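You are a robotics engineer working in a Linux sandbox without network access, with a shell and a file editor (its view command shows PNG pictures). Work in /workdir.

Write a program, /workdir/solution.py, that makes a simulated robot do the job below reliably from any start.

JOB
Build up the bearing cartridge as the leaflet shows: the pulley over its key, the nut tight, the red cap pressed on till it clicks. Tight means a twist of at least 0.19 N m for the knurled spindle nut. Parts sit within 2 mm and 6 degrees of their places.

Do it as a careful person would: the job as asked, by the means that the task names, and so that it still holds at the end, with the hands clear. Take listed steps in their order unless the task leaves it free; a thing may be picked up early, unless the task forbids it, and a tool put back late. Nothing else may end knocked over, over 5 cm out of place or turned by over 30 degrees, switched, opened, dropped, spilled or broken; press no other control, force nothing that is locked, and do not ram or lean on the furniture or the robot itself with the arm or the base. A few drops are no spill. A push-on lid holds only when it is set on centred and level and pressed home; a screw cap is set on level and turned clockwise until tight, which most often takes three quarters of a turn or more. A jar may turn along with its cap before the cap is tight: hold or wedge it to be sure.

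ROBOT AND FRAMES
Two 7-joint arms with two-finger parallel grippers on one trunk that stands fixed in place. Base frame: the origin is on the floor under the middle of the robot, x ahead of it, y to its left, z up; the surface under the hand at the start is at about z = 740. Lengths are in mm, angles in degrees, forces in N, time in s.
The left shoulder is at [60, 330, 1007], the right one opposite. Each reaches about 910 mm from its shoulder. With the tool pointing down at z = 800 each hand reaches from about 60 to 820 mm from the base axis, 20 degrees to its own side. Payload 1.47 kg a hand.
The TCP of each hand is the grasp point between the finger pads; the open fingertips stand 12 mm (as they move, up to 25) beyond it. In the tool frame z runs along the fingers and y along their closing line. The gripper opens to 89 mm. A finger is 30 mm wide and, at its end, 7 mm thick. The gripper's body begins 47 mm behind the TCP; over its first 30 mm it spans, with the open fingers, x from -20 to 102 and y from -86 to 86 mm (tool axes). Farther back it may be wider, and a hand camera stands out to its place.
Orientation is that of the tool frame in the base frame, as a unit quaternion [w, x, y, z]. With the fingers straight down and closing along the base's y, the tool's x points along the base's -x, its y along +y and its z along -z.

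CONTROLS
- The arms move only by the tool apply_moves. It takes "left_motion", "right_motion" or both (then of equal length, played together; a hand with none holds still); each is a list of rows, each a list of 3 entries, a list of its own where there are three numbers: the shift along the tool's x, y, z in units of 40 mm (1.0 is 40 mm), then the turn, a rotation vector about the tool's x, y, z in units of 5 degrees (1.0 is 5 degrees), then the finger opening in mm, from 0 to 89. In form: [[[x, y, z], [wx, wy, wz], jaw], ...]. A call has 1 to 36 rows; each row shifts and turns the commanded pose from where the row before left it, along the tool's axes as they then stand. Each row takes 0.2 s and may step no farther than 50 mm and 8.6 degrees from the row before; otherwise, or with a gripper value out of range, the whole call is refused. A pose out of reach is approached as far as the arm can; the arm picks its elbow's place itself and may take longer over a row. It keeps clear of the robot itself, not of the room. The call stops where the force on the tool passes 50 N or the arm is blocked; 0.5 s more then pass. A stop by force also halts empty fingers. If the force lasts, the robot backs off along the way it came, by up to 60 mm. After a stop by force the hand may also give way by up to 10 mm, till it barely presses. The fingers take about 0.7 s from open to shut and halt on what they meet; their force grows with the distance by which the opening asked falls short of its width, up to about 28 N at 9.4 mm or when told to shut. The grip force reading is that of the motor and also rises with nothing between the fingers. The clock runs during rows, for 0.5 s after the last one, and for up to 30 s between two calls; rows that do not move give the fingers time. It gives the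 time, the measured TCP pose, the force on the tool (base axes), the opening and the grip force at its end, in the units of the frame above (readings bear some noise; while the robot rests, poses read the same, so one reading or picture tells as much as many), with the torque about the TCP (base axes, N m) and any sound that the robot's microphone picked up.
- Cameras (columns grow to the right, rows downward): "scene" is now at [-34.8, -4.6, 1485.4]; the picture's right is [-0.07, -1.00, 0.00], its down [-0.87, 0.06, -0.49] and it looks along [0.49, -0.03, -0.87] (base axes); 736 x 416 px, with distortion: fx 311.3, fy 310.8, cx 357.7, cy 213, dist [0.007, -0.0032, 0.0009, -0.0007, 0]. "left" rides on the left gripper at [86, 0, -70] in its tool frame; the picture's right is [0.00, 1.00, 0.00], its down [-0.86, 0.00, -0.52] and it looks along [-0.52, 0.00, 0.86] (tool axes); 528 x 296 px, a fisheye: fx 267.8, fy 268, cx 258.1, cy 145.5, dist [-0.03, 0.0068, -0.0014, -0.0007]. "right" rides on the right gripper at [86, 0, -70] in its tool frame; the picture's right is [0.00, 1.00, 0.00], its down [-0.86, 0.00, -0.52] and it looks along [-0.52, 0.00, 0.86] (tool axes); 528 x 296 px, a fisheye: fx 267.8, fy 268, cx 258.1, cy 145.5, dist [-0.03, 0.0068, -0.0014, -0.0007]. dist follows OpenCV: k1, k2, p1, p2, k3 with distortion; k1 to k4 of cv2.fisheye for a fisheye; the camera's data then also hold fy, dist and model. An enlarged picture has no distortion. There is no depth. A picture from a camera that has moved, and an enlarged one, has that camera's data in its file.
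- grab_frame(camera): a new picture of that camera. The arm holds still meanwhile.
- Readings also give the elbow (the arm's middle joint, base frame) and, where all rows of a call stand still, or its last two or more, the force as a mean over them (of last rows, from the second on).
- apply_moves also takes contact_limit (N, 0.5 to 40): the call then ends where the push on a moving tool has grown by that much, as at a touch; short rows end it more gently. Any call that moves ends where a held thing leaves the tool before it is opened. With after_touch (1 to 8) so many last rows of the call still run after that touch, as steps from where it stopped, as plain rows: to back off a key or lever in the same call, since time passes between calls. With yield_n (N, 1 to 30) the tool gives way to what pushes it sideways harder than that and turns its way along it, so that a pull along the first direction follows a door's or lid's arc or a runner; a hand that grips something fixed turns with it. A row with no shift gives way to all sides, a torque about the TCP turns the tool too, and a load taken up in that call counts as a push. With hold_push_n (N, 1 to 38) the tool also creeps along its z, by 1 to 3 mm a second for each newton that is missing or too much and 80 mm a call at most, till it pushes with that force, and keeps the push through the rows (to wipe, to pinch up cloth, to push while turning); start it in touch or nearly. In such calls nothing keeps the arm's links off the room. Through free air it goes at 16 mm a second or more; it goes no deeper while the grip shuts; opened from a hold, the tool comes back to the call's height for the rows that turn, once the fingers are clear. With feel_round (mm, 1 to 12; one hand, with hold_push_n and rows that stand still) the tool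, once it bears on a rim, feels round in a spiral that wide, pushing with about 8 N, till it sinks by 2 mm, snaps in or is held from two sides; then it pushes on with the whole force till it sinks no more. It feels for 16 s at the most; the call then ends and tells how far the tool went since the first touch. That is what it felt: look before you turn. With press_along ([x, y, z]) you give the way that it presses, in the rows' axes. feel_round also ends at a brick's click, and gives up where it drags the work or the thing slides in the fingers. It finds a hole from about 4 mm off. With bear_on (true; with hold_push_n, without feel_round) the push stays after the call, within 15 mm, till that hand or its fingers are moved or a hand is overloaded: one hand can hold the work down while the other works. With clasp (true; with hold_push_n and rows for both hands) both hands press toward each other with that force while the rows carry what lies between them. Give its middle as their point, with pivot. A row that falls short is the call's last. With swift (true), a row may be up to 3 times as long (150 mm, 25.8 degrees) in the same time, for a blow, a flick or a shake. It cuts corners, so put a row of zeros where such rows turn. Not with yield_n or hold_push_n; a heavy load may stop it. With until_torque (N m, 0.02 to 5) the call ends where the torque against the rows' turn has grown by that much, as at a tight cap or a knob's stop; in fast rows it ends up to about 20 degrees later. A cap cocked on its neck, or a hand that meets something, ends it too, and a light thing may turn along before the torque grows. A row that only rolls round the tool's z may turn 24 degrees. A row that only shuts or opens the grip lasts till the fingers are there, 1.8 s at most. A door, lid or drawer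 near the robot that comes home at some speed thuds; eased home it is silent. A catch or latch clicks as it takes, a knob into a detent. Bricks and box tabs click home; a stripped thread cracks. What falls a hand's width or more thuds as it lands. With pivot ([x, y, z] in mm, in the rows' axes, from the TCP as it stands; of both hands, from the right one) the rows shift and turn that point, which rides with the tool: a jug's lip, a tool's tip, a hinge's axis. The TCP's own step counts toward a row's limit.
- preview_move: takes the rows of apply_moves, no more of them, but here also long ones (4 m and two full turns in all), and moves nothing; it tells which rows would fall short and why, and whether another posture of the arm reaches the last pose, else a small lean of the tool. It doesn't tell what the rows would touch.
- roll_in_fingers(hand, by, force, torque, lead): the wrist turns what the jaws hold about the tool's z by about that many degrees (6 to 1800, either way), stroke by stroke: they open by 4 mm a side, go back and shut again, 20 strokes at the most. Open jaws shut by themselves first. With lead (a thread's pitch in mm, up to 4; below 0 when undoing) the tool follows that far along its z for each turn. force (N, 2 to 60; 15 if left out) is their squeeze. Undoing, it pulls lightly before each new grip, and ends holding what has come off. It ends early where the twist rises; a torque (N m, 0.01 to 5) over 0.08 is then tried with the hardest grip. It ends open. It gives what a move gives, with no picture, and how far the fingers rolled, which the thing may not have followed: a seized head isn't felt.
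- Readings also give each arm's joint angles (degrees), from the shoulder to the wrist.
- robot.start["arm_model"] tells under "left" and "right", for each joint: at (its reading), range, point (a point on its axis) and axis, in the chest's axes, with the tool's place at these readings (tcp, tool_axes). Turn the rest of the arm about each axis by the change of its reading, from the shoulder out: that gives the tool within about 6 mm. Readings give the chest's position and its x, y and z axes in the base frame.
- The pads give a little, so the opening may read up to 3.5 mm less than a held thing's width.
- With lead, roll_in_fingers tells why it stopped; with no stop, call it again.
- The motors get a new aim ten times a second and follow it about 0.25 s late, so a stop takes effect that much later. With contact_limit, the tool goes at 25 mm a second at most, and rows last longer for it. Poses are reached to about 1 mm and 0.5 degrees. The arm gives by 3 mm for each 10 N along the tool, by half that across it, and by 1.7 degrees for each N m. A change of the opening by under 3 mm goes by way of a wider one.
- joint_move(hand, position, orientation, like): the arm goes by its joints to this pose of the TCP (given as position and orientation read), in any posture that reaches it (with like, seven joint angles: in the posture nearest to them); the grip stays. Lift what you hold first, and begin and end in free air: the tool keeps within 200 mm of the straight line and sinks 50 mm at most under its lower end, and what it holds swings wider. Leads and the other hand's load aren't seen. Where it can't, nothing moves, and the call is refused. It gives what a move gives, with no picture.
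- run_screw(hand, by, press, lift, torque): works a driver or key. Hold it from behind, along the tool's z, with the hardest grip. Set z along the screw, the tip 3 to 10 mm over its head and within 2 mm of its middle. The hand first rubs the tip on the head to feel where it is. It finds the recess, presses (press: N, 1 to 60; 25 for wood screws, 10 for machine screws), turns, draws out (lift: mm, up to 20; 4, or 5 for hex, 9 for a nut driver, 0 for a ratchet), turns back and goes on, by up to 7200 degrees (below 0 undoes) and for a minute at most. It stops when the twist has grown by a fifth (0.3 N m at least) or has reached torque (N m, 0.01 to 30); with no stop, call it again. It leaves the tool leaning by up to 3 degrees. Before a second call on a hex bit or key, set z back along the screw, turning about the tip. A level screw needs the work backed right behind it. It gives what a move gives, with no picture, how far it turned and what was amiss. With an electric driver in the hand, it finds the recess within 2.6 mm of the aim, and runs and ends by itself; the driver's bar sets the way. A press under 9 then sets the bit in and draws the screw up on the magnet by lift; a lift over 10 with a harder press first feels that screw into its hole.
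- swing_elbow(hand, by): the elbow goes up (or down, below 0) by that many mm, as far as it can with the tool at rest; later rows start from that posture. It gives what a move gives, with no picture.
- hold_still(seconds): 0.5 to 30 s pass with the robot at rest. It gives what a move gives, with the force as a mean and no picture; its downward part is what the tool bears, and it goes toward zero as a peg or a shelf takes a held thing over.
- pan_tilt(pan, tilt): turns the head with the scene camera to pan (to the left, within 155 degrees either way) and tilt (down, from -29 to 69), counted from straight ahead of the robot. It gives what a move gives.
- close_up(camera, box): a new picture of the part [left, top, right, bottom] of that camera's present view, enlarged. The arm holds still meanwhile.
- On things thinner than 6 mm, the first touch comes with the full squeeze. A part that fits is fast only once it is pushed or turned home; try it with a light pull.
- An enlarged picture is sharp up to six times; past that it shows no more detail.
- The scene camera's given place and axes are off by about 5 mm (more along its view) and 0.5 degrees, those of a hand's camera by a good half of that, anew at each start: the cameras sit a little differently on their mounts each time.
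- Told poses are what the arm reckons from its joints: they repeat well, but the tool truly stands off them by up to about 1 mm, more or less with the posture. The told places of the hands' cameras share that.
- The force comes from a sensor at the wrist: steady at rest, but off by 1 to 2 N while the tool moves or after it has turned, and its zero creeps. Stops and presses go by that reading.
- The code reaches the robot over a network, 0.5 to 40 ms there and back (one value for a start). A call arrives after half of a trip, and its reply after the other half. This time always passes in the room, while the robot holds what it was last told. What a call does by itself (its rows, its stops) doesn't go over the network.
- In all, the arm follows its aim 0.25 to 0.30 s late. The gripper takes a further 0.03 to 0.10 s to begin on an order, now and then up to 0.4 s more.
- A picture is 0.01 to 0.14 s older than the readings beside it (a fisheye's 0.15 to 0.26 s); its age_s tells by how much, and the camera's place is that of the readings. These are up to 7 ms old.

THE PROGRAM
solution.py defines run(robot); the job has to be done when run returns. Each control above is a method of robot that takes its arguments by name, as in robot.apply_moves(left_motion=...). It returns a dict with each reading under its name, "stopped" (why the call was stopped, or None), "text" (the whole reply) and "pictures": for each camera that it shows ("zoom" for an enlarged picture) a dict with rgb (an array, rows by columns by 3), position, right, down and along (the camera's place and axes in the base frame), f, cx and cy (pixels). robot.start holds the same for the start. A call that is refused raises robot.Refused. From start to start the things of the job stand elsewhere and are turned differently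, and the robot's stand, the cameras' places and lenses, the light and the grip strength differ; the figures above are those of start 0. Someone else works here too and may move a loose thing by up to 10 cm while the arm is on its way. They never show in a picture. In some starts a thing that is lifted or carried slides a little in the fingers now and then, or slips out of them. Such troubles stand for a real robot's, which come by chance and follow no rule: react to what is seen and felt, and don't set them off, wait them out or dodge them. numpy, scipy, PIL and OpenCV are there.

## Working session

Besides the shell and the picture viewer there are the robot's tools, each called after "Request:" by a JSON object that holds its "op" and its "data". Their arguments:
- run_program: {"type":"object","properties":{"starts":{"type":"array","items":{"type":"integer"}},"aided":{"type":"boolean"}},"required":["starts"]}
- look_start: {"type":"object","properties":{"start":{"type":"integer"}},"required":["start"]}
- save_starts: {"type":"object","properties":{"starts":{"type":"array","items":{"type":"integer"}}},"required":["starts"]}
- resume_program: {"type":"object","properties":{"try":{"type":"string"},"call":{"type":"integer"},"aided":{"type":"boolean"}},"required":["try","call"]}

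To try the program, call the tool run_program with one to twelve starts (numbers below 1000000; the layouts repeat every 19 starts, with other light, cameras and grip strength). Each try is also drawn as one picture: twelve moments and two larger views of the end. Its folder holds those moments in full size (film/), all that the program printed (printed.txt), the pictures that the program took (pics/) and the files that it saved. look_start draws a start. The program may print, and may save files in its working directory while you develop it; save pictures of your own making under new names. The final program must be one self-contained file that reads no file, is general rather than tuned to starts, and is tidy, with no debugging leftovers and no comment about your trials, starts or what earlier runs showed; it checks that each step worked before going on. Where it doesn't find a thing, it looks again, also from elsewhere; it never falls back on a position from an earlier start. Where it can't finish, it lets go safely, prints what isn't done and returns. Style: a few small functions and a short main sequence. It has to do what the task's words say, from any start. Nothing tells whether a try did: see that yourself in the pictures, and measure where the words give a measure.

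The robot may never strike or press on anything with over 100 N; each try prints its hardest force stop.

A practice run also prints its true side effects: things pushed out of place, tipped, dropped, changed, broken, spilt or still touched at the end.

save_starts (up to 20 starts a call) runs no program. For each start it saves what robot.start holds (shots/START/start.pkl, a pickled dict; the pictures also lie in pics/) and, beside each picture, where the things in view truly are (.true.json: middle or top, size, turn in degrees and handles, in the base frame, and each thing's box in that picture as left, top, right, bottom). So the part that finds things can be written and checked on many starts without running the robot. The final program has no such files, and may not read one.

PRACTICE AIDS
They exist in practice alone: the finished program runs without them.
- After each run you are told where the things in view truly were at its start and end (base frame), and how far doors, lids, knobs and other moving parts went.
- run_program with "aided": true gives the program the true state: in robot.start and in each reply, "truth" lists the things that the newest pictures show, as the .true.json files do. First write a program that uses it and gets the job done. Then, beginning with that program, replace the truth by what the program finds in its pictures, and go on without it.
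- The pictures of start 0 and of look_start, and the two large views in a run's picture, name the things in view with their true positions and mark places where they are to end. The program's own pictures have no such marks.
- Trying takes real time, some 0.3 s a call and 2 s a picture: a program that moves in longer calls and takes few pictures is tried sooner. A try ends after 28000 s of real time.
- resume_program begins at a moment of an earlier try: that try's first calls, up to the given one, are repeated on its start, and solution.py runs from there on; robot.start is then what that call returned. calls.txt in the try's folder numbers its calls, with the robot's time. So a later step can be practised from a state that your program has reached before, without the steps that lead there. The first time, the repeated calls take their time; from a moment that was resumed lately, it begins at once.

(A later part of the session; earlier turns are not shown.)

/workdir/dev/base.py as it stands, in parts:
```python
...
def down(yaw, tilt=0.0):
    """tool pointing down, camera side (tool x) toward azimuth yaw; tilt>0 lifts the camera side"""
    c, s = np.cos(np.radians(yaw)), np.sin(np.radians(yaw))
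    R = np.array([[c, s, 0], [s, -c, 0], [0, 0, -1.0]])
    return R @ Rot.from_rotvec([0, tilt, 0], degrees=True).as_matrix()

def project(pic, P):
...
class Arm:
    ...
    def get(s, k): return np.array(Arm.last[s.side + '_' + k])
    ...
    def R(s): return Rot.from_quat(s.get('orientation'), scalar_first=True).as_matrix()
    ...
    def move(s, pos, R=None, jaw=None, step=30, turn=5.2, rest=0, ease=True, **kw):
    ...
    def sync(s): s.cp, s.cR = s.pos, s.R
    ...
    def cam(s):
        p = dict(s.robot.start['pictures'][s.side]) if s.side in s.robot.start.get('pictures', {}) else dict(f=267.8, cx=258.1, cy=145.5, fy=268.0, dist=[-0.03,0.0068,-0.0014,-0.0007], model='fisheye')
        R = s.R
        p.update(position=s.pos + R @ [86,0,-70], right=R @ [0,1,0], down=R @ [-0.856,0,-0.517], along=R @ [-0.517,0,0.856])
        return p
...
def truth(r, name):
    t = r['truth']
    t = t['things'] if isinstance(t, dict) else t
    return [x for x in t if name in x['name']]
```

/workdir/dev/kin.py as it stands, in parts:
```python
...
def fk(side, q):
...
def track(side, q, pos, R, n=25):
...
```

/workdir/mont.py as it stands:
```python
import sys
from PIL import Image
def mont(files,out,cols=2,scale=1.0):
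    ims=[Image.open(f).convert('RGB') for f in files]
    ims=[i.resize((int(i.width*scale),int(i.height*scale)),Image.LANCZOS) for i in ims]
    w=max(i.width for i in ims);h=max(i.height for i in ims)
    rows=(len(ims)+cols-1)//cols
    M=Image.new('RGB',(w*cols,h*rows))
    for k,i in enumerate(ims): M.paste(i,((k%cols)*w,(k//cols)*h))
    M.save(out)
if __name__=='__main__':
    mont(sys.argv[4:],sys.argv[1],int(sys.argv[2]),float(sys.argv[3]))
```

View /tmp/m.png

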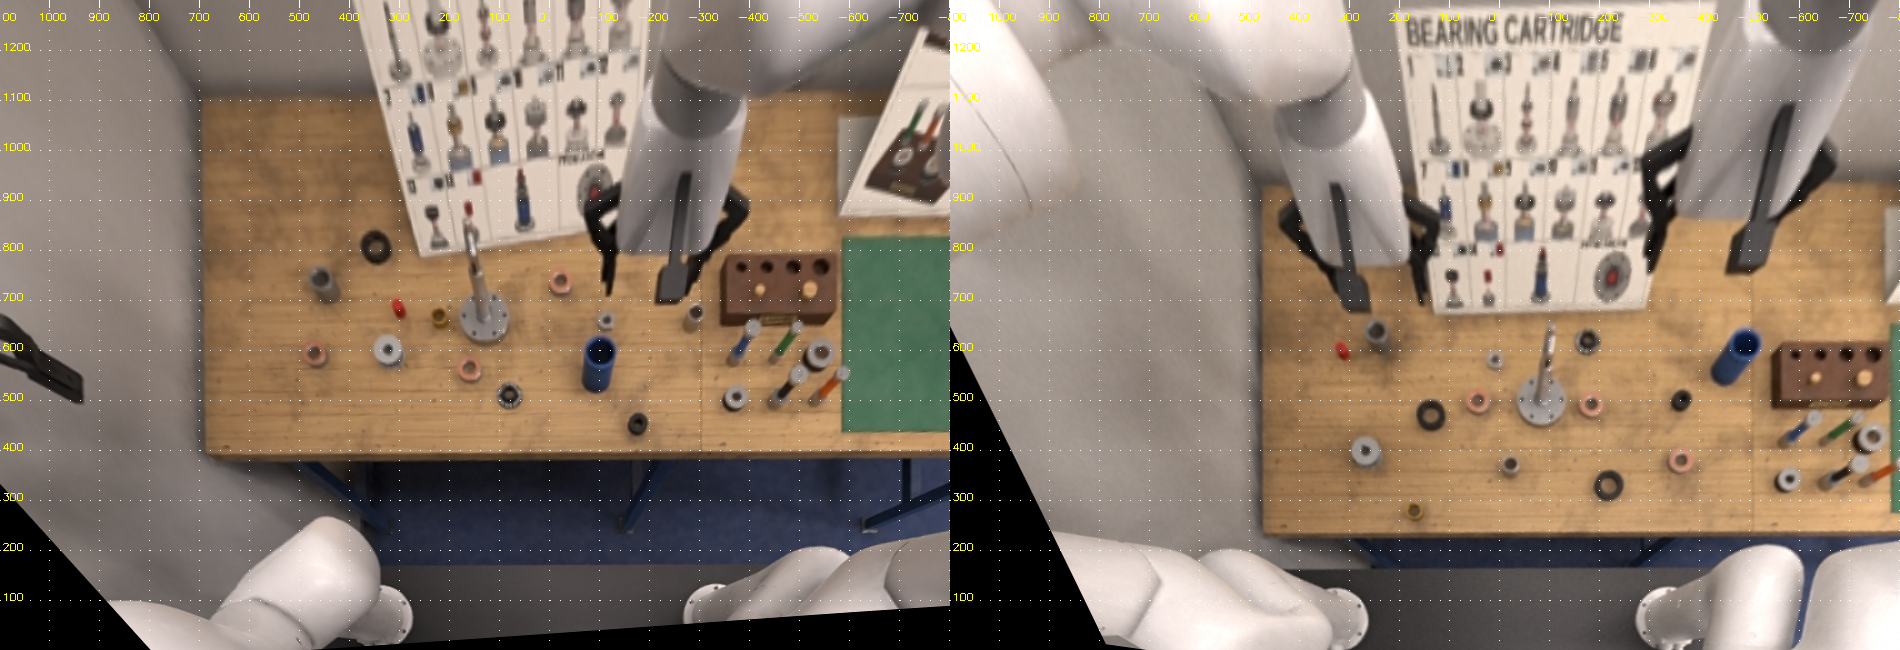

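```bash
cd /workdir/dev; python3 - <<'EOF'
from kin import *
np.set_printoptions(precision=0,suppress=True,linewidth=200)
for side,y in (('left',330),('right',-330)):
  for p in ([330,y,1200],[360,y,1180],[400,y,1180]):
    q,e=track(side,[0,-30,0,110,0,90,0],p,down(0)); print(side,p,q,e,fk(side,q)[3][[3,5]].ravel())
EOF
cd ..
cat > dev/e4.py <<'EOF'

def run(robot):
    L, Rr = Arm(robot, 'left'), Arm(robot, 'right')
    q = Rot.from_matrix(down(0)).as_quat(scalar_first=True).tolist()
    for A, y in ((L,330),(Rr,-330)):
        Arm.last = robot.joint_move(hand=A.side, position=[380,y,1180], orientation=q, like=[0,-25,0,110,0,95,0]); A.sync()
        print(Arm.last['time'], A.pos, A.get('joint angles'), A.get('elbow'))
    r = robot.pan_tilt(pan=0, tilt=55)
    print(r['pictures'].keys())
    r = robot.grab_frame(camera='scene')
    out = dict(scene=r['pictures']['scene'], truth=r['truth'], zooms=[])
    for box in ([160,105,372,225],[362,105,574,225],[160,215,372,335],[362,215,574,335]):
        out['zooms'].append(robot.close_up(camera='scene', box=box)['pictures']['zoom'])
    pickle.dump(out, open('survey.pkl','wb'))
EOF
cat dev/base.py dev/e4.py > solution.py
```

```text
left [330, 330, 1200] [  0. -33.  -0. 108.   0. 105.  -0.] 2.92047440864434e-10 [ -56.  330. 1281.  254.  330. 1447.]
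left [360, 330, 1180] [  0. -29.  -0. 109.   0. 101.  -0.] 5.322843632407121e-10 [ -39.  330. 1288.  284.  330. 1427.]
left [400, 330, 1180] [  0. -22.  -0. 104.   0.  99.  -0.] 1.271108327745257e-11 [  -3.  330. 1298.  324.  330. 1427.]
right [330, -330, 1200] [  0. -33.   0. 108.   0. 105.  -0.] 2.901052262386608e-10 [ -56. -330. 1281.  254. -330. 1447.]
right [360, -330, 1180] [  0. -29.   0. 109.   0. 101.  -0.] 5.314967300120853e-10 [ -39. -330. 1288.  284. -330. 1427.]
right [400, -330, 1180] [  0. -22.   0. 104.   0.  99.  -0.] 1.0951913987721817e-11 [  -3. -330. 1298.  324. -330. 1427.]
```

Request:
{"op": "run_program", "data": {"starts": [2,6,12], "aided": true}}

```text
start 2: the program ran to its end; ended at 8 s after 8 calls; force stops 0; side effects: none; picture: runs/007_start2/film.png
truly, at the start (base frame, mm): bearing cover middle [785.0, 334.0, 745.0], turned -172.0 degrees; ball bearing middle [544.0, 150.0, 746.0], turned 110.0 degrees; ball bearing middle [576.0, 454.0, 746.0], turned 18.0 degrees; narrow spacer middle [633.0, -283.0, 755.0], turned 156.0 degrees; wide spacer middle [701.0, 429.0, 755.0], turned 1.0 degrees; ball bearing middle [712.0, -28.0, 746.0], turned -52.0 degrees; spindle housing middle [530.0, -97.0, 773.0], turned -109.0 degrees; brass distance ring middle [644.0, 209.0, 747.0], turned -85.0 degrees; bearing cover middle [759.0, -275.0, 745.0], turned 42.0 degrees; toothed pulley middle [576.0, 307.0, 749.0], turned -70.0 degrees; encoder disc middle [496.0, 73.0, 746.0], turned 16.0 degrees; thrust washer middle [638.0, -118.0, 744.0], turned 48.0 degrees; knurled spindle nut middle [434.0, -177.0, 749.0], turned 91.0 degrees; end cap middle [660.0, 288.0, 750.0], turned 70.0 degrees; blue plug gauge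 middle [563.0, -367.0, 778.0], turned -84.0 degrees; small ring gauge middle [483.0, -367.0, 748.0], turned -84.0 degrees
truly, at the end (base frame, mm): bearing cover middle [785.0, 334.0, 745.0], turned -172.0 degrees; ball bearing middle [544.0, 150.0, 746.0], turned 110.0 degrees; ball bearing middle [576.0, 454.0, 746.0], turned 18.0 degrees; narrow spacer middle [633.0, -283.0, 755.0], turned 156.0 degrees; wide spacer middle [701.0, 429.0, 755.0], turned 1.0 degrees; ball bearing middle [712.0, -28.0, 746.0], turned -52.0 degrees; spindle housing middle [530.0, -97.0, 773.0], turned -109.0 degrees; brass distance ring middle [644.0, 209.0, 747.0], turned -85.0 degrees; bearing cover middle [759.0, -275.0, 745.0], turned 42.0 degrees; toothed pulley middle [576.0, 307.0, 749.0], turned -70.0 degrees; encoder disc middle [496.0, 73.0, 746.0], turned 16.0 degrees; thrust washer middle [638.0, -118.0, 744.0], turned 48.0 degrees; knurled spindle nut middle [434.0, -177.0, 749.0], turned 91.0 degrees; end cap middle [660.0, 288.0, 750.0], turned 70.0 degrees; black plug gauge middle [480.0, -448.0, 778.0], turned -96.0 degrees; small ring gauge middle [483.0, -367.0, 748.0], turned -84.0 degrees
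3.5 [ 380.2  329.9 1179.4] [  0.5 -26.   -0.2 106.5  -0.3  99.4   0.5] [ -21.   331.1 1293.1]
7.2 [ 380.2 -330.  1180.1] [  0.7 -26.1  -0.3 106.5  -0.3  99.4   0.2] [ -22.1 -331.  1293.1]
dict_keys([])

start 6: the program ran to its end; ended at 8 s after 8 calls; force stops 0; side effects: none; picture: runs/007_start6/film.png
truly, at the start (base frame, mm): bearing cover middle [269.0, 124.0, 745.0], turned -177.0 degrees; ball bearing middle [517.0, 500.0, 746.0], turned -112.0 degrees; ball bearing middle [316.0, 280.0, 746.0], turned 131.0 degrees; narrow spacer middle [299.0, -87.0, 755.0], turned -118.0 degrees; wide spacer middle [475.0, 407.0, 755.0], turned 82.0 degrees; ball bearing middle [238.0, -224.0, 746.0], turned 35.0 degrees; spindle housing middle [499.0, -188.0, 773.0], turned -155.0 degrees; brass distance ring middle [386.0, 205.0, 747.0], turned 154.0 degrees; bearing cover middle [496.0, -65.0, 745.0], turned -109.0 degrees; toothed pulley middle [271.0, 32.0, 749.0], turned 71.0 degrees; encoder disc middle [403.0, -212.0, 746.0], turned -47.0 degrees; thrust washer middle [528.0, 18.0, 744.0], turned -35.0 degrees; knurled spindle nut middle [391.0, -118.0, 749.0], turned -123.0 degrees; end cap middle [305.0, 405.0, 750.0], turned 36.0 degrees; upright spindle middle [441.0, 70.0, 828.0], turned -90.0 degrees; leaflet middle [677.0, 49.0, 873.0], turned -89.0 degrees
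truly, at the end (base frame, mm): bearing cover middle [269.0, 124.0, 745.0], turned -177.0 degrees; ball bearing middle [517.0, 500.0, 746.0], turned -112.0 degrees; ball bearing middle [316.0, 280.0, 746.0], turned 131.0 degrees; narrow spacer middle [299.0, -87.0, 755.0], turned -118.0 degrees; wide spacer middle [475.0, 407.0, 755.0], turned 82.0 degrees; ball bearing middle [238.0, -224.0, 746.0], turned 35.0 degrees; spindle housing middle [499.0, -188.0, 773.0], turned -155.0 degrees; brass distance ring middle [386.0, 205.0, 747.0], turned 154.0 degrees; bearing cover middle [496.0, -65.0, 745.0], turned -109.0 degrees; toothed pulley middle [271.0, 32.0, 749.0], turned 71.0 degrees; encoder disc middle [403.0, -212.0, 746.0], turned -47.0 degrees; thrust washer middle [528.0, 18.0, 744.0], turned -35.0 degrees; knurled spindle nut middle [391.0, -118.0, 749.0], turned -123.0 degrees; end cap middle [305.0, 405.0, 750.0], turned 36.0 degrees; blue plug gauge middle [363.0, -417.0, 778.0], turned -84.0 degrees; green plug gauge middle [364.0, -495.0, 778.0], turned -96.0 degrees
3.7 [ 379.7  329.8 1180.3] [  0.2 -26.   -0.1 106.4   0.   99.5   0.2] [ -22.   329.9 1293. ]
7.2 [ 379.7 -330.4 1180.1] [  0.3 -26.1  -0.3 106.5   0.   99.5   0. ] [ -21.1 -331.1 1293.1]
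dict_keys([])

start 12: the program ran to its end; ended at 8 s after 8 calls; force stops 0; side effects: none; picture: runs/007_start12/film.png
truly, at the start (base frame, mm): bearing cover middle [492.0, 291.0, 745.0], turned 120.0 degrees; ball bearing middle [299.0, 34.0, 746.0], turned -60.0 degrees; ball bearing middle [454.0, 178.0, 746.0], turned -94.0 degrees; narrow spacer middle [360.0, -197.0, 755.0], turned -84.0 degrees; wide spacer middle [514.0, -218.0, 755.0], turned -177.0 degrees; ball bearing middle [394.0, -293.0, 746.0], turned -47.0 degrees; spindle housing middle [460.0, -479.0, 773.0], turned 141.0 degrees; brass distance ring middle [459.0, 77.0, 747.0], turned -49.0 degrees; bearing cover middle [329.0, -472.0, 745.0], turned -137.0 degrees; toothed pulley middle [619.0, 187.0, 749.0], turned 167.0 degrees; encoder disc middle [603.0, -437.0, 746.0], turned 139.0 degrees; thrust washer middle [529.0, -350.0, 744.0], turned -123.0 degrees; knurled spindle nut middle [369.0, -132.0, 749.0], turned 165.0 degrees; end cap middle [364.0, 254.0, 750.0], turned 170.0 degrees; upright spindle middle [491.0, -80.0, 828.0], turned -90.0 degrees; leaflet middle [761.0, -143.0, 873.0], turned -87.0 degrees
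truly, at the end (base frame, mm): bearing cover middle [492.0, 291.0, 745.0], turned 120.0 degrees; ball bearing middle [299.0, 34.0, 746.0], turned -60.0 degrees; ball bearing middle [454.0, 178.0, 746.0], turned -94.0 degrees; narrow spacer middle [360.0, -197.0, 755.0], turned -84.0 degrees; wide spacer middle [514.0, -218.0, 755.0], turned -177.0 degrees; ball bearing middle [394.0, -293.0, 746.0], turned -47.0 degrees; spindle housing middle [460.0, -479.0, 773.0], turned 141.0 degrees; brass distance ring middle [459.0, 77.0, 747.0], turned -49.0 degrees; bearing cover middle [329.0, -472.0, 745.0], turned -137.0 degrees; toothed pulley middle [619.0, 187.0, 749.0], turned 167.0 degrees; encoder disc middle [603.0, -437.0, 746.0], turned 139.0 degrees; thrust washer middle [529.0, -350.0, 744.0], turned -123.0 degrees; knurled spindle nut middle [369.0, -132.0, 749.0], turned 165.0 degrees; end cap middle [364.0, 254.0, 750.0], turned 170.0 degrees
3.7 [ 379.9  330.2 1179.6] [ -0.3 -26.    0.1 106.5   0.2  99.4   0. ] [ -20.9  329.  1293.1]
7.2 [ 380.2 -330.  1180. ] [  0.4 -26.1  -0.1 106.5  -0.2  99.3   0.1] [ -22.1 -331.  1293. ]
dict_keys([])
```

```bash
cd /workdir; ls runs/00[789]*; python3 mont.py /tmp/m.png 3 0.8 $(ls runs/00[789]*/pics/*scene.png | grep -v 000_) $(ls runs/008*/pics/*zoom.png); python3 - <<'EOF'
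import pickle
print([ (pickle.load(open(f'/workdir/shots/{s}/start.pkl','rb'))['pictures']['scene']['f'],pickle.load(open(f'/workdir/shots/{s}/start.pkl','rb'))['pictures']['left']['f'],pickle.load(open(f'/workdir/shots/{s}/start.pkl','rb'))['pictures']['left']['rgb'].shape[:2], pickle.load(open(f'/workdir/shots/{s}/start.pkl','rb'))['pictures']['left'].get('model')) for s in range(19)])
EOF
```

```text
runs/007_start12:
calls.txt
film
film.png
pics
printed.txt
solution.py
survey.pkl

runs/007_start2:
calls.txt
film
film.png
pics
printed.txt
solution.py
survey.pkl

runs/007_start6:
calls.txt
film
film.png
pics
printed.txt
solution.py
survey.pkl
[(311.3, 267.8, (296, 528), 'fisheye'), (275.3, 267.8, (296, 528), 'fisheye'), (287.1, 267.8, (296, 528), 'fisheye'), (317.5, 267.8, (296, 528), 'fisheye'), (280.1, 267.8, (296, 528), 'fisheye'), (259.0, 267.8, (296, 528), 'fisheye'), (269.7, 267.8, (296, 528), 'fisheye'), (294.5, 267.8, (296, 528), 'fisheye'), (299.4, 267.8, (296, 528), 'fisheye'), (343.5, 267.8, (296, 528), 'fisheye'), (269.2, 267.8, (296, 528), 'fisheye'), (292.2, 267.8, (296, 528), 'fisheye'), (304.0, 267.8, (296, 528), 'fisheye'), (329.0, 267.8, (296, 528), 'fisheye'), (311.2, 267.8, (296, 528), 'fisheye'), (354.0, 267.8, (296, 528), 'fisheye'), (272.4, 267.8, (296, 528), 'fisheye'), (268.8, 267.8, (296, 528), 'fisheye'), (335.9, 267.8, (296, 528), 'fisheye')]ls: cannot access 'runs/008*/pics/*zoom.png': No such file or directory
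```

View /tmp/m.png

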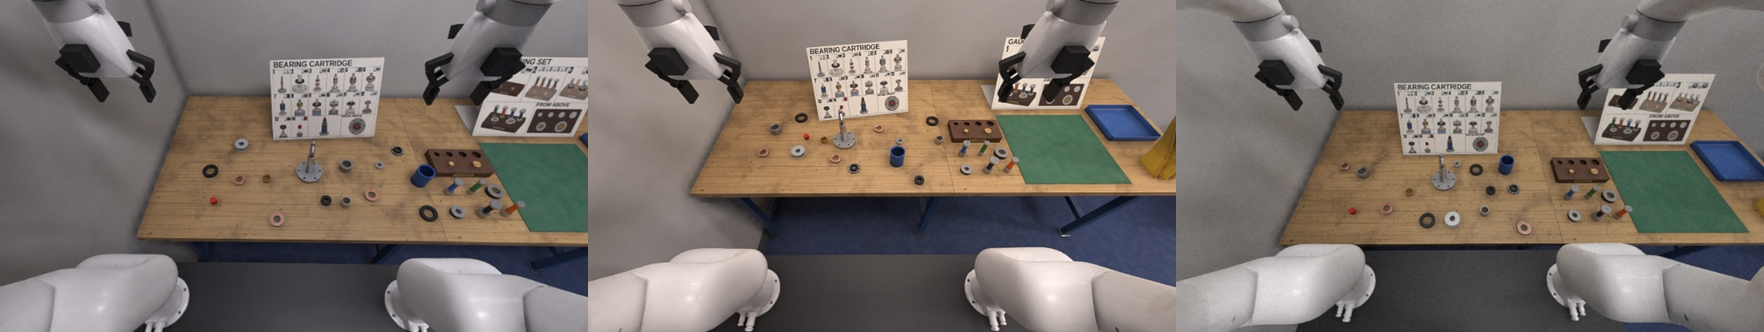

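```bash
cd /workdir; cat > dev/e5.py <<'EOF'

def run(robot):
    L, Rr = Arm(robot, 'left'), Arm(robot, 'right')
    q = Rot.from_matrix(down(0)).as_quat(scalar_first=True).tolist()
    def park(A):
        Arm.last = robot.joint_move(hand=A.side, position=[380,330 if A is L else -330,1180], orientation=q, like=[0,-25,0,110,0,95,0]); A.sync()
    park(L); park(Rr)
    sp = np.array(truth(robot.start, 'upright')[0]['centre'][:2])
    out = []
    for A, y in ((L,330),(Rr,-330)):
        az = np.degrees(np.arctan2(sp[1]-y, sp[0]-60))
        for d, th, z in ((-110,0,950),(-50,62,950),(0,0,1000),(50,62,950),(110,0,950)):
            A.sync()
            A.move([*sp,z], down(az+d, th), rest=1)
            print(A.side, d, th, Arm.last['time'], A.pos-A.cp, A.get('joint angles'), A.get('elbow'))
            c = A.cam()
            a = np.linspace(0,6.28,24)
            pts = np.vstack([np.c_[sp[0]+r*np.cos(a), sp[1]+r*np.sin(a), a*0+zz] for r,zz in ((55,756),(16,916))])
            uv = project(c, pts); lo, hi = np.maximum(uv.min(0),0), np.minimum(uv.max(0),[528,296])
            r = robot.close_up(camera=A.side, box=[*map(int,lo),*map(int,hi)])
            out.append(dict(side=A.side, pic=r['pictures']['zoom'], pos=A.pos, R=A.R, keys=list(r.keys()), box=(lo,hi)))
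        if A is L:
            A.sync(); p0 = A.pos
            for i in range(12):
                A.move(A.cp + 0.25); print(0.25*(i+1), A.pos - p0, A.get('orientation')*10, A.get('joint angles'))
        park(A)
    pickle.dump(out, open('cal.pkl','wb'))
EOF
cat dev/base.py dev/e5.py > solution.py
```

```text
(no output)
```

Request:
{"op": "run_program", "data": {"starts": [10], "aided": true}}

```text
start 10: the program ran to its end; ended at 70 s after 36 calls; force stops 0; side effects: none; picture: runs/008_start10/film.png
truly, at the start (base frame, mm): bearing cover middle [468.0, 140.0, 745.0], turned 139.0 degrees; ball bearing middle [493.0, 46.0, 746.0], turned 43.0 degrees; ball bearing middle [485.0, -179.0, 746.0], turned -146.0 degrees; narrow spacer middle [357.0, -18.0, 755.0], turned -52.0 degrees; wide spacer middle [615.0, 240.0, 755.0], turned 178.0 degrees; ball bearing middle [374.0, -356.0, 746.0], turned -19.0 degrees; spindle housing middle [556.0, -449.0, 773.0], turned 99.0 degrees; brass distance ring middle [274.0, 172.0, 747.0], turned 158.0 degrees; bearing cover middle [327.0, -214.0, 745.0], turned 85.0 degrees; toothed pulley middle [391.0, 266.0, 749.0], turned 114.0 degrees; encoder disc middle [616.0, -174.0, 746.0], turned 5.0 degrees; thrust washer middle [578.0, 12.0, 744.0], turned 65.0 degrees; knurled spindle nut middle [491.0, -357.0, 749.0], turned 97.0 degrees; end cap middle [592.0, 314.0, 750.0], turned -108.0 degrees; upright spindle middle [491.0, -80.0, 828.0], turned -90.0 degrees; leaflet middle [772.0, -76.0, 873.0], turned -89.0 degrees
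truly, at the end (base frame, mm): bearing cover middle [468.0, 140.0, 745.0], turned 139.0 degrees; ball bearing middle [493.0, 46.0, 746.0], turned 43.0 degrees; ball bearing middle [485.0, -179.0, 746.0], turned -146.0 degrees; narrow spacer middle [357.0, -18.0, 755.0], turned -52.0 degrees; wide spacer middle [615.0, 240.0, 755.0], turned 178.0 degrees; ball bearing middle [374.0, -356.0, 746.0], turned -19.0 degrees; spindle housing middle [556.0, -449.0, 773.0], turned 99.0 degrees; brass distance ring middle [274.0, 172.0, 747.0], turned 158.0 degrees; bearing cover middle [327.0, -214.0, 745.0], turned 85.0 degrees; toothed pulley middle [391.0, 266.0, 749.0], turned 114.0 degrees; encoder disc middle [616.0, -174.0, 746.0], turned 5.0 degrees; thrust washer middle [578.0, 12.0, 744.0], turned 65.0 degrees; knurled spindle nut middle [491.0, -357.0, 749.0], turned 97.0 degrees; end cap middle [592.0, 314.0, 750.0], turned -108.0 degrees
left -110 0 14.1 [ 3.3  1.4 -1.1] [  29.    26.5   18.4   85.9   -9.1   69.  -104.5] [ 205.2  230.9 1247. ]
left -50 62 18.5 [-0.2 -0.1 -0.6] [   0.1   17.5   32.   117.4   76.8   45.6 -122.2] [ 190.9  302.  1273.3]
left 0 0 22.5 [0.5 0.  0.2] [31.9 24.6 15.3 79.8 -6.3 76.1  3.6] [ 196.   229.1 1251.9]
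left 50 62 26.5 [-0.6  0.4  0.2] [ 54.9  15.3   3.9 116.8 -83.3  54.7 123.1] [ 131.1  223.  1275.9]
left 110 0 30.9 [-0.3 -0.5 -0.3] [ 35.4  25.3  10.4  86.6  -5.   68.3 113.1] [ 195.   222.9 1250. ]
0.25 [0.3 1.  0.1] [0.01 8.37 5.47 0.03] [ 35.4  25.2  10.4  86.8  -5.   68.3 113. ]
0.5 [0.2 0.8 1.1] [0.01 8.37 5.47 0.03] [ 35.4  25.1  10.4  86.7  -5.   68.4 113. ]
0.75 [1.4 0.9 0.9] [0.01 8.37 5.47 0.03] [ 35.4  25.3  10.4  86.4  -5.   68.5 112.9]
1.0 [1.6 1.8 1.2] [0.01 8.37 5.47 0.03] [ 35.3  25.2  10.4  86.6  -5.   68.5 112.8]
1.25 [1.5 1.7 1.1] [0.01 8.37 5.47 0.03] [ 35.3  25.2  10.4  86.6  -5.   68.5 112.8]
1.5 [1.5 1.7 1.1] [0.01 8.37 5.47 0.03] [ 35.3  25.2  10.4  86.6  -5.   68.5 112.8]
1.75 [2.7 2.8 1.1] [0.01 8.37 5.47 0.03] [ 35.2  25.3  10.3  86.5  -5.   68.5 112.7]
2.0 [2.6 2.7 2.2] [0.01 8.37 5.47 0.03] [ 35.2  25.2  10.3  86.4  -5.   68.6 112.7]
2.25 [2.6 2.8 2. ] [0.01 8.37 5.47 0.03] [ 35.2  25.2  10.3  86.4  -5.   68.6 112.7]
2.5 [3.9 3.5 2.1] [0.01 8.37 5.47 0.03] [ 35.1  25.3  10.3  86.3  -5.   68.7 112.5]
2.75 [3.8 3.4 2.1] [0.01 8.37 5.47 0.03] [ 35.1  25.3  10.3  86.3  -5.   68.6 112.5]
3.0 [3.7 3.6 2.9] [0.01 8.37 5.47 0.03] [ 35.1  25.2  10.3  86.2  -5.   68.8 112.5]
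right -110 0 49.5 [-1.4  0.   0.7] [  1.8   7.3  29.7 111.9  -4.   62.2 112.7] [ 142.1 -300.8 1292.1]
right -50 62 53.9 [-0.2 -0.2 -0.4] [ 14.1   0.1  35.2 136.1 -83.4  56.6 129.3] [  94.9 -290.  1300. ]
right 0 0 58.1 [0.6 0.4 0.3] [ 18.    4.6  12.5 106.   -0.8  69.6   0.6] [ 127.9 -296.  1295. ]
right 50 62 62.2 [-0.2 -0.9 -1.1] [  18.3   -0.1   -7.1  136.1   82.9   55.9 -128.8] [ 110.8 -319.9 1299.8]
right 110 0 66.7 [-0.1  0.6  0.9] [  29.1    6.4    1.   112.     0.4   61.8 -110.2] [ 134. -288. 1292.]
```

```bash
cd /workdir; d=$(ls -d runs/* | tail -1);  python3 mont.py /tmp/m.png 5 0.7 $d/pics/*zoom.png; python3 -c "
import pickle
for o in pickle.load(open('$d/cal.pkl','rb'))[:2]: print(o['keys'],o['box'],o['pic']['rgb'].shape,o['pic']['f'])"
```

```text
['stopped', 'text', '2.79 times; it has an f, cx and cy of its own', 'truth', 'pictures'] (array([204.9821914 ,  27.68558169]), array([311.28213898, 203.99236862])) (528, 528, 3) 748.0
['stopped', 'text', '4.64 times; it has an f, cx and cy of its own', 'truth', 'pictures'] (array([208.78288305, 220.56978774]), array([307.78280054, 296.        ])) (528, 528, 3) 1242.6
```

View /tmp/m.png

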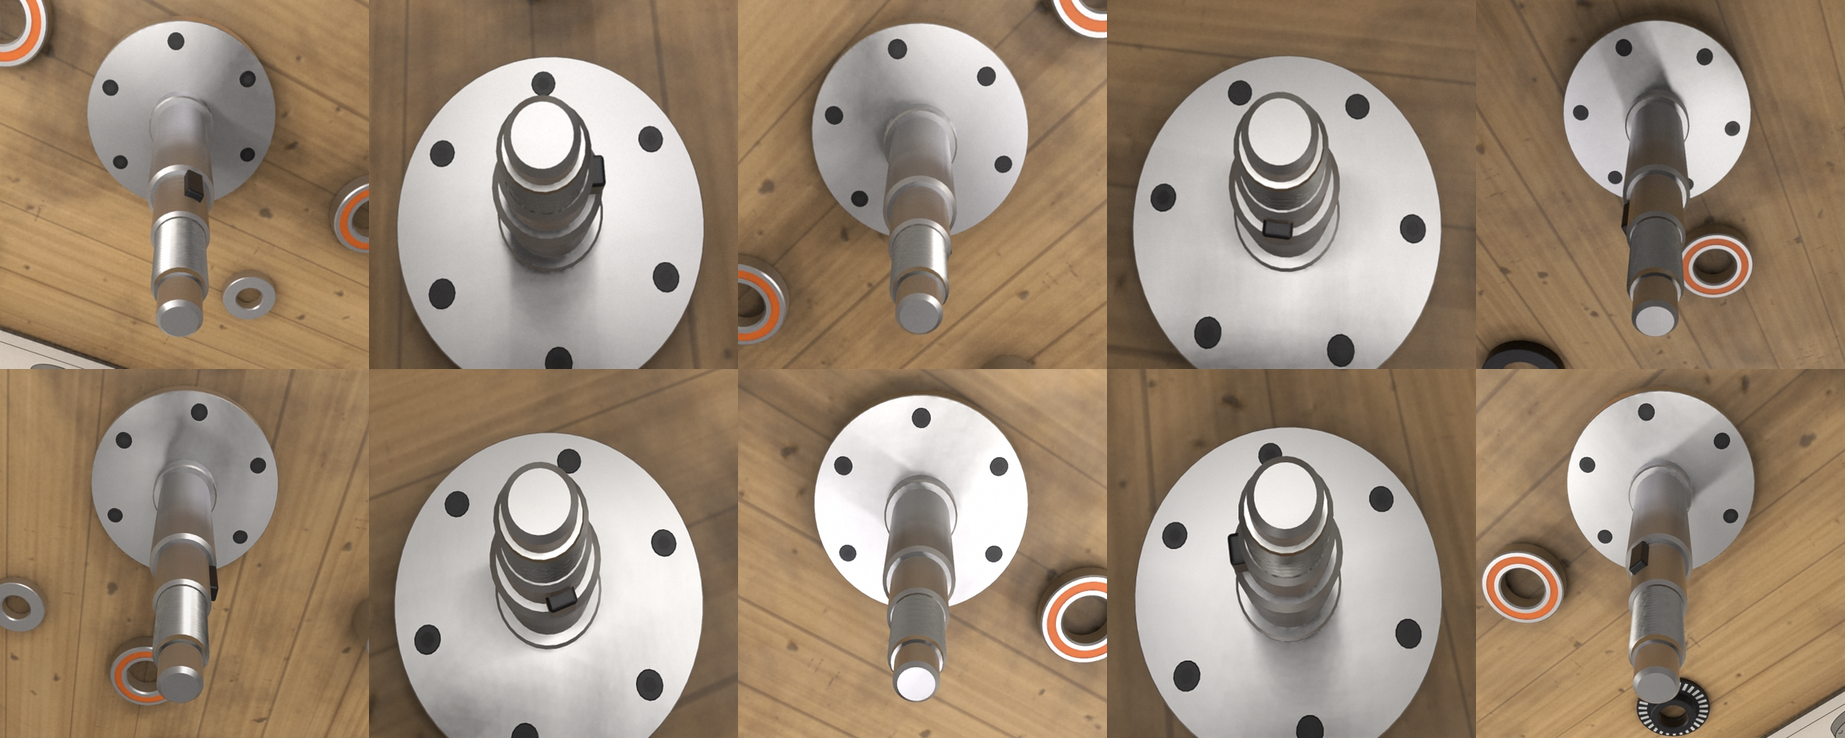

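```bash
cd /workdir/dev; cat > vis.py <<'EOF'
from base import *
from scipy.optimize import minimize, least_squares
from PIL import Image
def sample(image, uv):
    uv = np.asarray(uv, np.float32)
    flat = uv.reshape(-1, uv.shape[-2], 2)
    out = cv2.remap(image, flat, None, cv2.INTER_LINEAR, borderMode=cv2.BORDER_REPLICATE)
    return out.reshape(uv.shape[:-1] + image.shape[2:])
def circle(r, z, n=72):
    a = np.linspace(0, 2*np.pi, n, endpoint=False)
    return np.c_[r*np.cos(a), r*np.sin(a), np.full(n, z)]
def contrast(img, pic, inner, outer):
    d = np.linalg.norm(sample(img, project(pic, inner)) - sample(img, project(pic, outer)), axis=-1)
    return d/(d+0.4)
def tone(pic, s): return cv2.GaussianBlur(np.log(pic['rgb'].astype(np.float32)+25), (0,0), s)
def locate(pic, edges, guess, search, free=2):
    pose = np.r_[guess, 0, 0]
    px = pic['f']/((np.array(guess)-pic['position'])@pic['along'])
    for width in (0.6, 0.25):
        img = tone(pic, max(0.7, 0.6*width*px))
        inner, outer = (np.vstack([circle(r+d, z) for r, z in edges]) for d in (-width, width))
        if width > .5:
            g = np.arange(-search, search+.1, 0.6)
            sh = np.stack(np.meshgrid(g, g, 0), -1).reshape(-1,1,3) + pose[:3]
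            pose[:3] = sh[contrast(img, pic, inner+sh, outer+sh).mean(1).argmax(), 0]
        def cost(v):
            p = np.r_[v, pose[free:]]; R = Rot.from_rotvec([p[3],p[4],0], degrees=True)
            return -contrast(img, pic, R.apply(inner)+p[:3], R.apply(outer)+p[:3]).mean()
        v = pose[:free]
        r = minimize(cost, v, method='Nelder-Mead', options=dict(initial_simplex=np.vstack([v, v+width*np.eye(free)]), xatol=0.01, fatol=1e-4))
        pose[:free] = r.x
    return pose, -r.fun
def moved(pic, R, c):
    T = Rot.from_rotvec(R@c[3:6], degrees=True)
    return {**pic, 'position': pic['position']+R@c[:3], **{k: T.apply(pic[k]) for k in ('right','down','along')}}
def draw(pic, pts, im=None, col=(0,255,0), k=1):
    im = cv2.resize(pic['rgb'],None,fx=k,fy=k) if im is None else im
    for u,v in project(pic, pts): cv2.circle(im,(int(round((u+.5)*k-.5)),int(round((v+.5)*k-.5))),0 if k==1 else 1,col,-1)
    return im
EOF
cat > t1.py <<'EOF'
from vis import *
D = pickle.load(open('../runs/008_start10/cal.pkl','rb'))
sp=np.array([491,-80.])
TIP=[(4.8,0),(6,-1.2)]; FL=[(47.6,0)]
ims=[]
for side in ('left','right'):
    V=[o for o in D if o['side']==side]
    for o in V:
        o['tip'],a=locate(o['pic'],TIP,[*sp,916],8); o['fl'],b=locate(o['pic'],FL,[*sp,756],8,3)
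        print(o['tip'][:3],o['fl'][:3],round(a,2),round(b,2))
    def res(c):
        r=[c[:3]/30,c[3:6]/3]
        for o in V:
            p=moved(o['pic'],o['R'],c)
            for k,z in (('tip',916),('fl',756)):
                P=np.r_[c[6:8],z+c[8]]
                r.append((project(p,P)-project(o['pic'],o[k][:3]))*np.linalg.norm(P-p['position'])/p['f'])
        return np.concatenate(r)
    s=least_squares(res,np.r_[np.zeros(6),sp,0]); print(s.x, s.fun[6:])
    for o in V:
        p=o['cal']=moved(o['pic'],o['R'],s.x); o['sp']=s.x[6:9]
        print('   ',locate(p,TIP,[*sp,916],3,3)[0][:3],locate(p,FL,[*sp,756],3,3)[0][:3])
pickle.dump(D,open('/tmp/cal.pkl','wb'))
# side profile: sample along generatrix facing camera, and flange top view
for i in (0,9):
    o=D[i]; p=o['cal']; c=np.r_[o['sp'][:2],0]
    im=None
    for r,z in [(4.8,916),(6,914.8),(6,902),(8,901),(10,863),(12.5,844),(16,766),(48,756)]:
        im=draw(p,circle(r,z,40)+c,im,k=2)
    im=draw(p,np.array([[-12.3,y,z] for y in (-3,3) for z in (846,860)])+c,im,(255,0,0),2)
    im=draw(p,circle(39,756,12)+c,im,(255,0,0),2)
    ims.append(im[:,200:856])
Image.fromarray(np.hstack(ims)).save('/tmp/m.png')
EOF
time python3 t1.py
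```

```text
[491.06 -81.2  916.  ] [490.99 -81.6  756.07] 0.37 0.37
[493.17 -79.54 916.  ] [493.21 -80.05 756.03] 0.64 0.59
[492.24 -78.54 916.  ] [492.78 -78.52 756.28] 0.39 0.52
[491.21 -77.18 916.  ] [491.63 -77.   756.08] 0.62 0.58
[489.46 -77.8  916.  ] [489.03 -77.61 755.95] 0.52 0.57
[  0.15   1.73  -0.14  -0.03  -0.15  -0.11 490.88 -79.24  -0.31] [-0.09  0.04  0.16  0.17  0.36 -0.24  0.11 -0.2  -0.51 -0.13 -0.21 -0.09  0.02  0.22 -0.16  0.22 -0.05  0.04  0.35 -0.02]
    [490.52 -79.32 916.06] [490.56 -79.6  756.57]
    [491.2  -78.61 919.15] [490.97 -79.01 756.12]
    [490.62 -79.7  916.2 ] [490.87 -79.56 756.83]
    [490.6  -79.31 918.92] [491.01 -79.39 756.18]
    [491.11 -78.84 916.18] [490.6  -78.96 756.34]
[492.24 -81.11 916.  ] [491.54 -80.97 756.7 ] 0.36 0.41
[491.82 -78.36 916.  ] [491.19 -78.18 757.18] 0.61 0.56
[490.79 -78.11 916.  ] [490.74 -78.87 756.13] 0.54 0.6
[489.39 -78.61 916.  ] [489.43 -79.13 756.73] 0.63 0.58
[488.99 -80.1  916.  ] [489.81 -79.71 756.14] 0.45 0.51
[ -1.4    1.66  -0.35   0.24   0.16  -0.1  490.66 -79.68  -0.1 ] [-0.07  0.3  -0.08  0.44  0.13 -0.11  0.15 -0.19  0.12 -0.18  0.15 -0.17 -0.09  0.11 -0.17  0.2   0.01 -0.22 -0.15 -0.17]
    [490.73 -80.5  916.45] [490.74 -80.39 756.62]
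    [490.25 -79.39 918.17] [490.56 -79.5  756.18]
    [488.71 -80.54 912.13] [490.5  -79.56 756.09]
    [490.79 -79.93 917.81] [490.83 -79.5  755.77]
    [489.7  -78.78 917.94] [490.78 -79.6  756.24]
real	0m2.016s
user	0m1.846s
sys	0m0.317s
```

View /tmp/m.png

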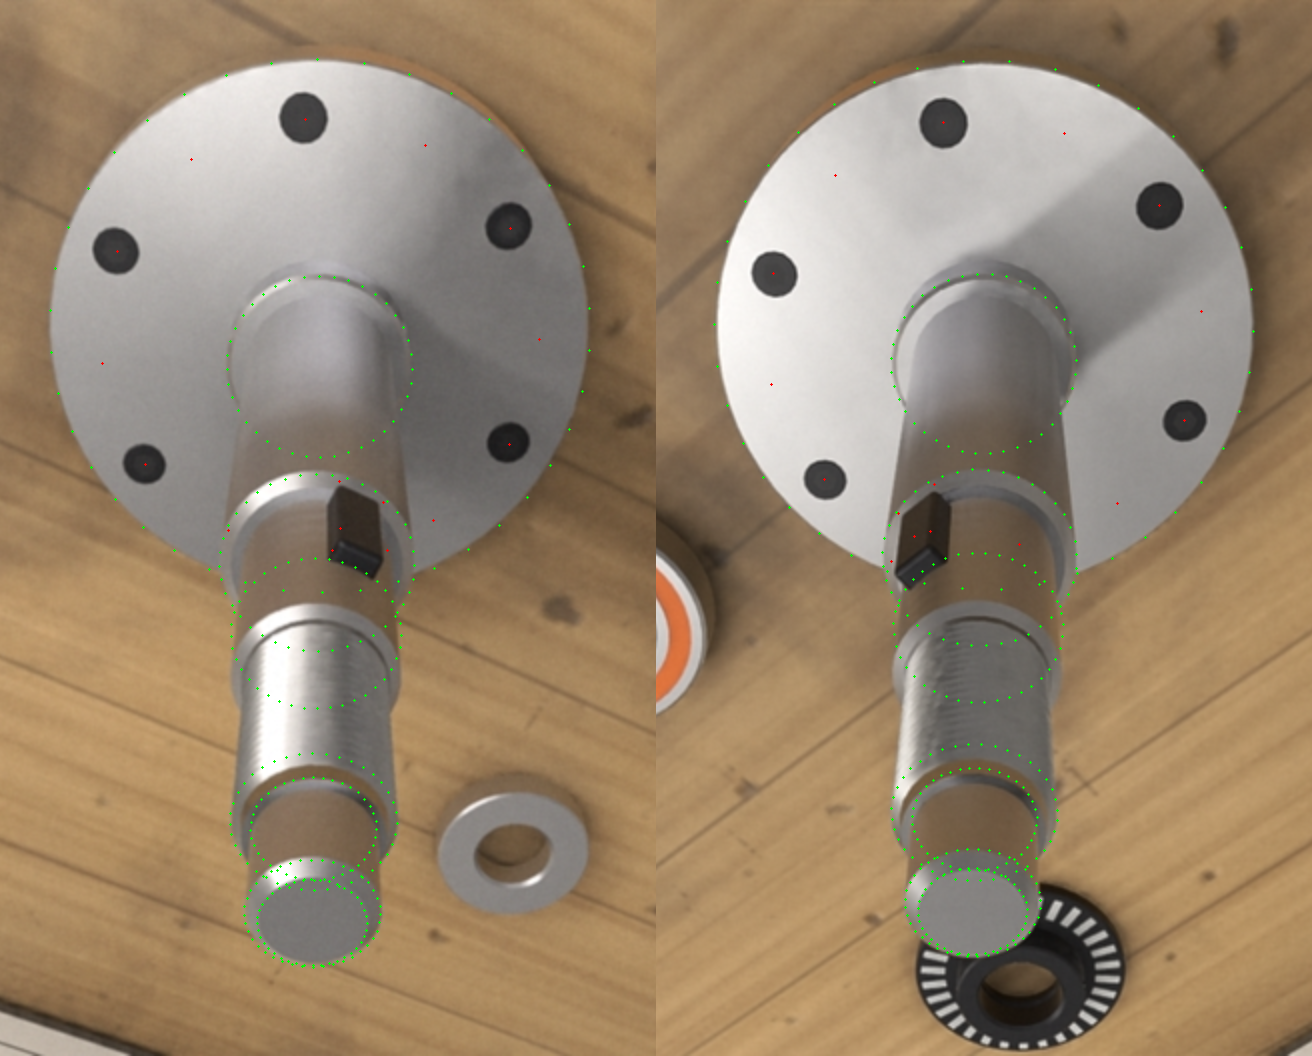

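```bash
cd /workdir/dev; cat >> vis.py <<'EOF'
from scipy.ndimage import maximum_filter
def profile(views, rs, zs, n=14, w=0.2):
    S = np.zeros((len(zs), len(rs)))
    for pic, c in views:
        img = tone(pic, 0.8)
        for i, z in enumerate(zs):
            inner = np.array([circle(r-w, z) for r in rs])+c; outer = np.array([circle(r+w, z) for r in rs])+c
            S[i] += contrast(img, pic, inner, outer).mean(1)/len(views)
    pk = np.argwhere(S == maximum_filter(S, (7,5)))
    pk = sorted(pk, key=lambda p: -S[tuple(p)])[:n]
    return [(round(float(rs[j]),2), round(float(zs[i]),2), round(float(S[i,j]),2)) for i, j in pk]
EOF
cat > t2.py <<'EOF'
from vis import *
D=pickle.load(open('/tmp/cal.pkl','rb'))
V=[]
for o in D:
    c=locate(o['cal'],[(5,0),(6,-2.5)],[*o['sp'][:2],916],2)[0]; print(c[:2],end=' ')
    V.append((o['cal'],np.r_[c[:2],0]))
print(profile(V,np.arange(4,9,.1),np.arange(898,918,.2),8))
V=[(o['cal'],np.r_[o['sp'][:2],0]) for o in D]
print(profile(V,np.arange(7,13,.1),np.arange(835,880,.3),8))
print(profile(V,np.arange(12,17,.1),np.arange(752,770,.3),4))
EOF
python3 t2.py
cat > t3.py <<'EOF'
from vis import *
ims=[]
for s in (2,12):
    d=pickle.load(open(f'../runs/007_start{s}/survey.pkl','rb'))
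    X,Y=np.meshgrid(np.arange(900,180,-1.),np.arange(560,-600,-1.),indexing='ij')
    G=np.stack([X,Y,X*0+740],-1)
    top=sample(d['scene']['rgb'],project(d['scene'],G))
    for p in d['zooms']:
        uv=project(p,G); ok=(uv>0).all(-1)&(uv<[735,415]).all(-1)
        z=sample(p['rgb'],uv); print(p['f'],np.median(z[ok]/(top[ok]+1.),0))
        top[ok]=z[ok]
    ims.append(top)
Image.fromarray(np.vstack([ims[0][:560],ims[1][180:]])).save('/tmp/m.png')
EOF
python3 t3.py
```

```text
[491.16 -78.97] [491.2  -79.08] [490.11 -79.34] [491.08 -79.2 ] [491.04 -79.05] [490.51 -79.49] [490.67 -79.55] [490.47 -79.65] [489.82 -79.84] [491.33 -80.2 ] [(4.9, 915.6, 0.48), (6.0, 914.0, 0.41), (6.9, 903.4, 0.38), (6.9, 900.8, 0.33), (6.1, 904.0, 0.31), (6.6, 911.4, 0.31), (6.2, 906.6, 0.29), (6.0, 901.4, 0.28)]
[(12.5, 843.4, 0.28), (11.0, 844.9, 0.27), (7.8, 873.7, 0.26), (9.6, 873.7, 0.26), (7.9, 875.5, 0.26), (8.3, 874.6, 0.26), (11.0, 838.9, 0.24), (9.7, 878.8, 0.23)]
[(15.2, 766.4, 0.25), (16.0, 765.2, 0.24), (15.9, 768.5, 0.24), (16.0, 756.8, 0.23)]
993.4 [0.91 0.9  0.89]
993.4 [0.92 0.91 0.9 ]
994.7 [0.9 0.9 0.9]
994.7 [0.89 0.89 0.9 ]
1051.9 [1.02 1.02 1.02]
1051.9 [1. 1. 1.]
1053.4 [1.01 1.01 1.  ]
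1052.6 [1.   1.   0.99]
```

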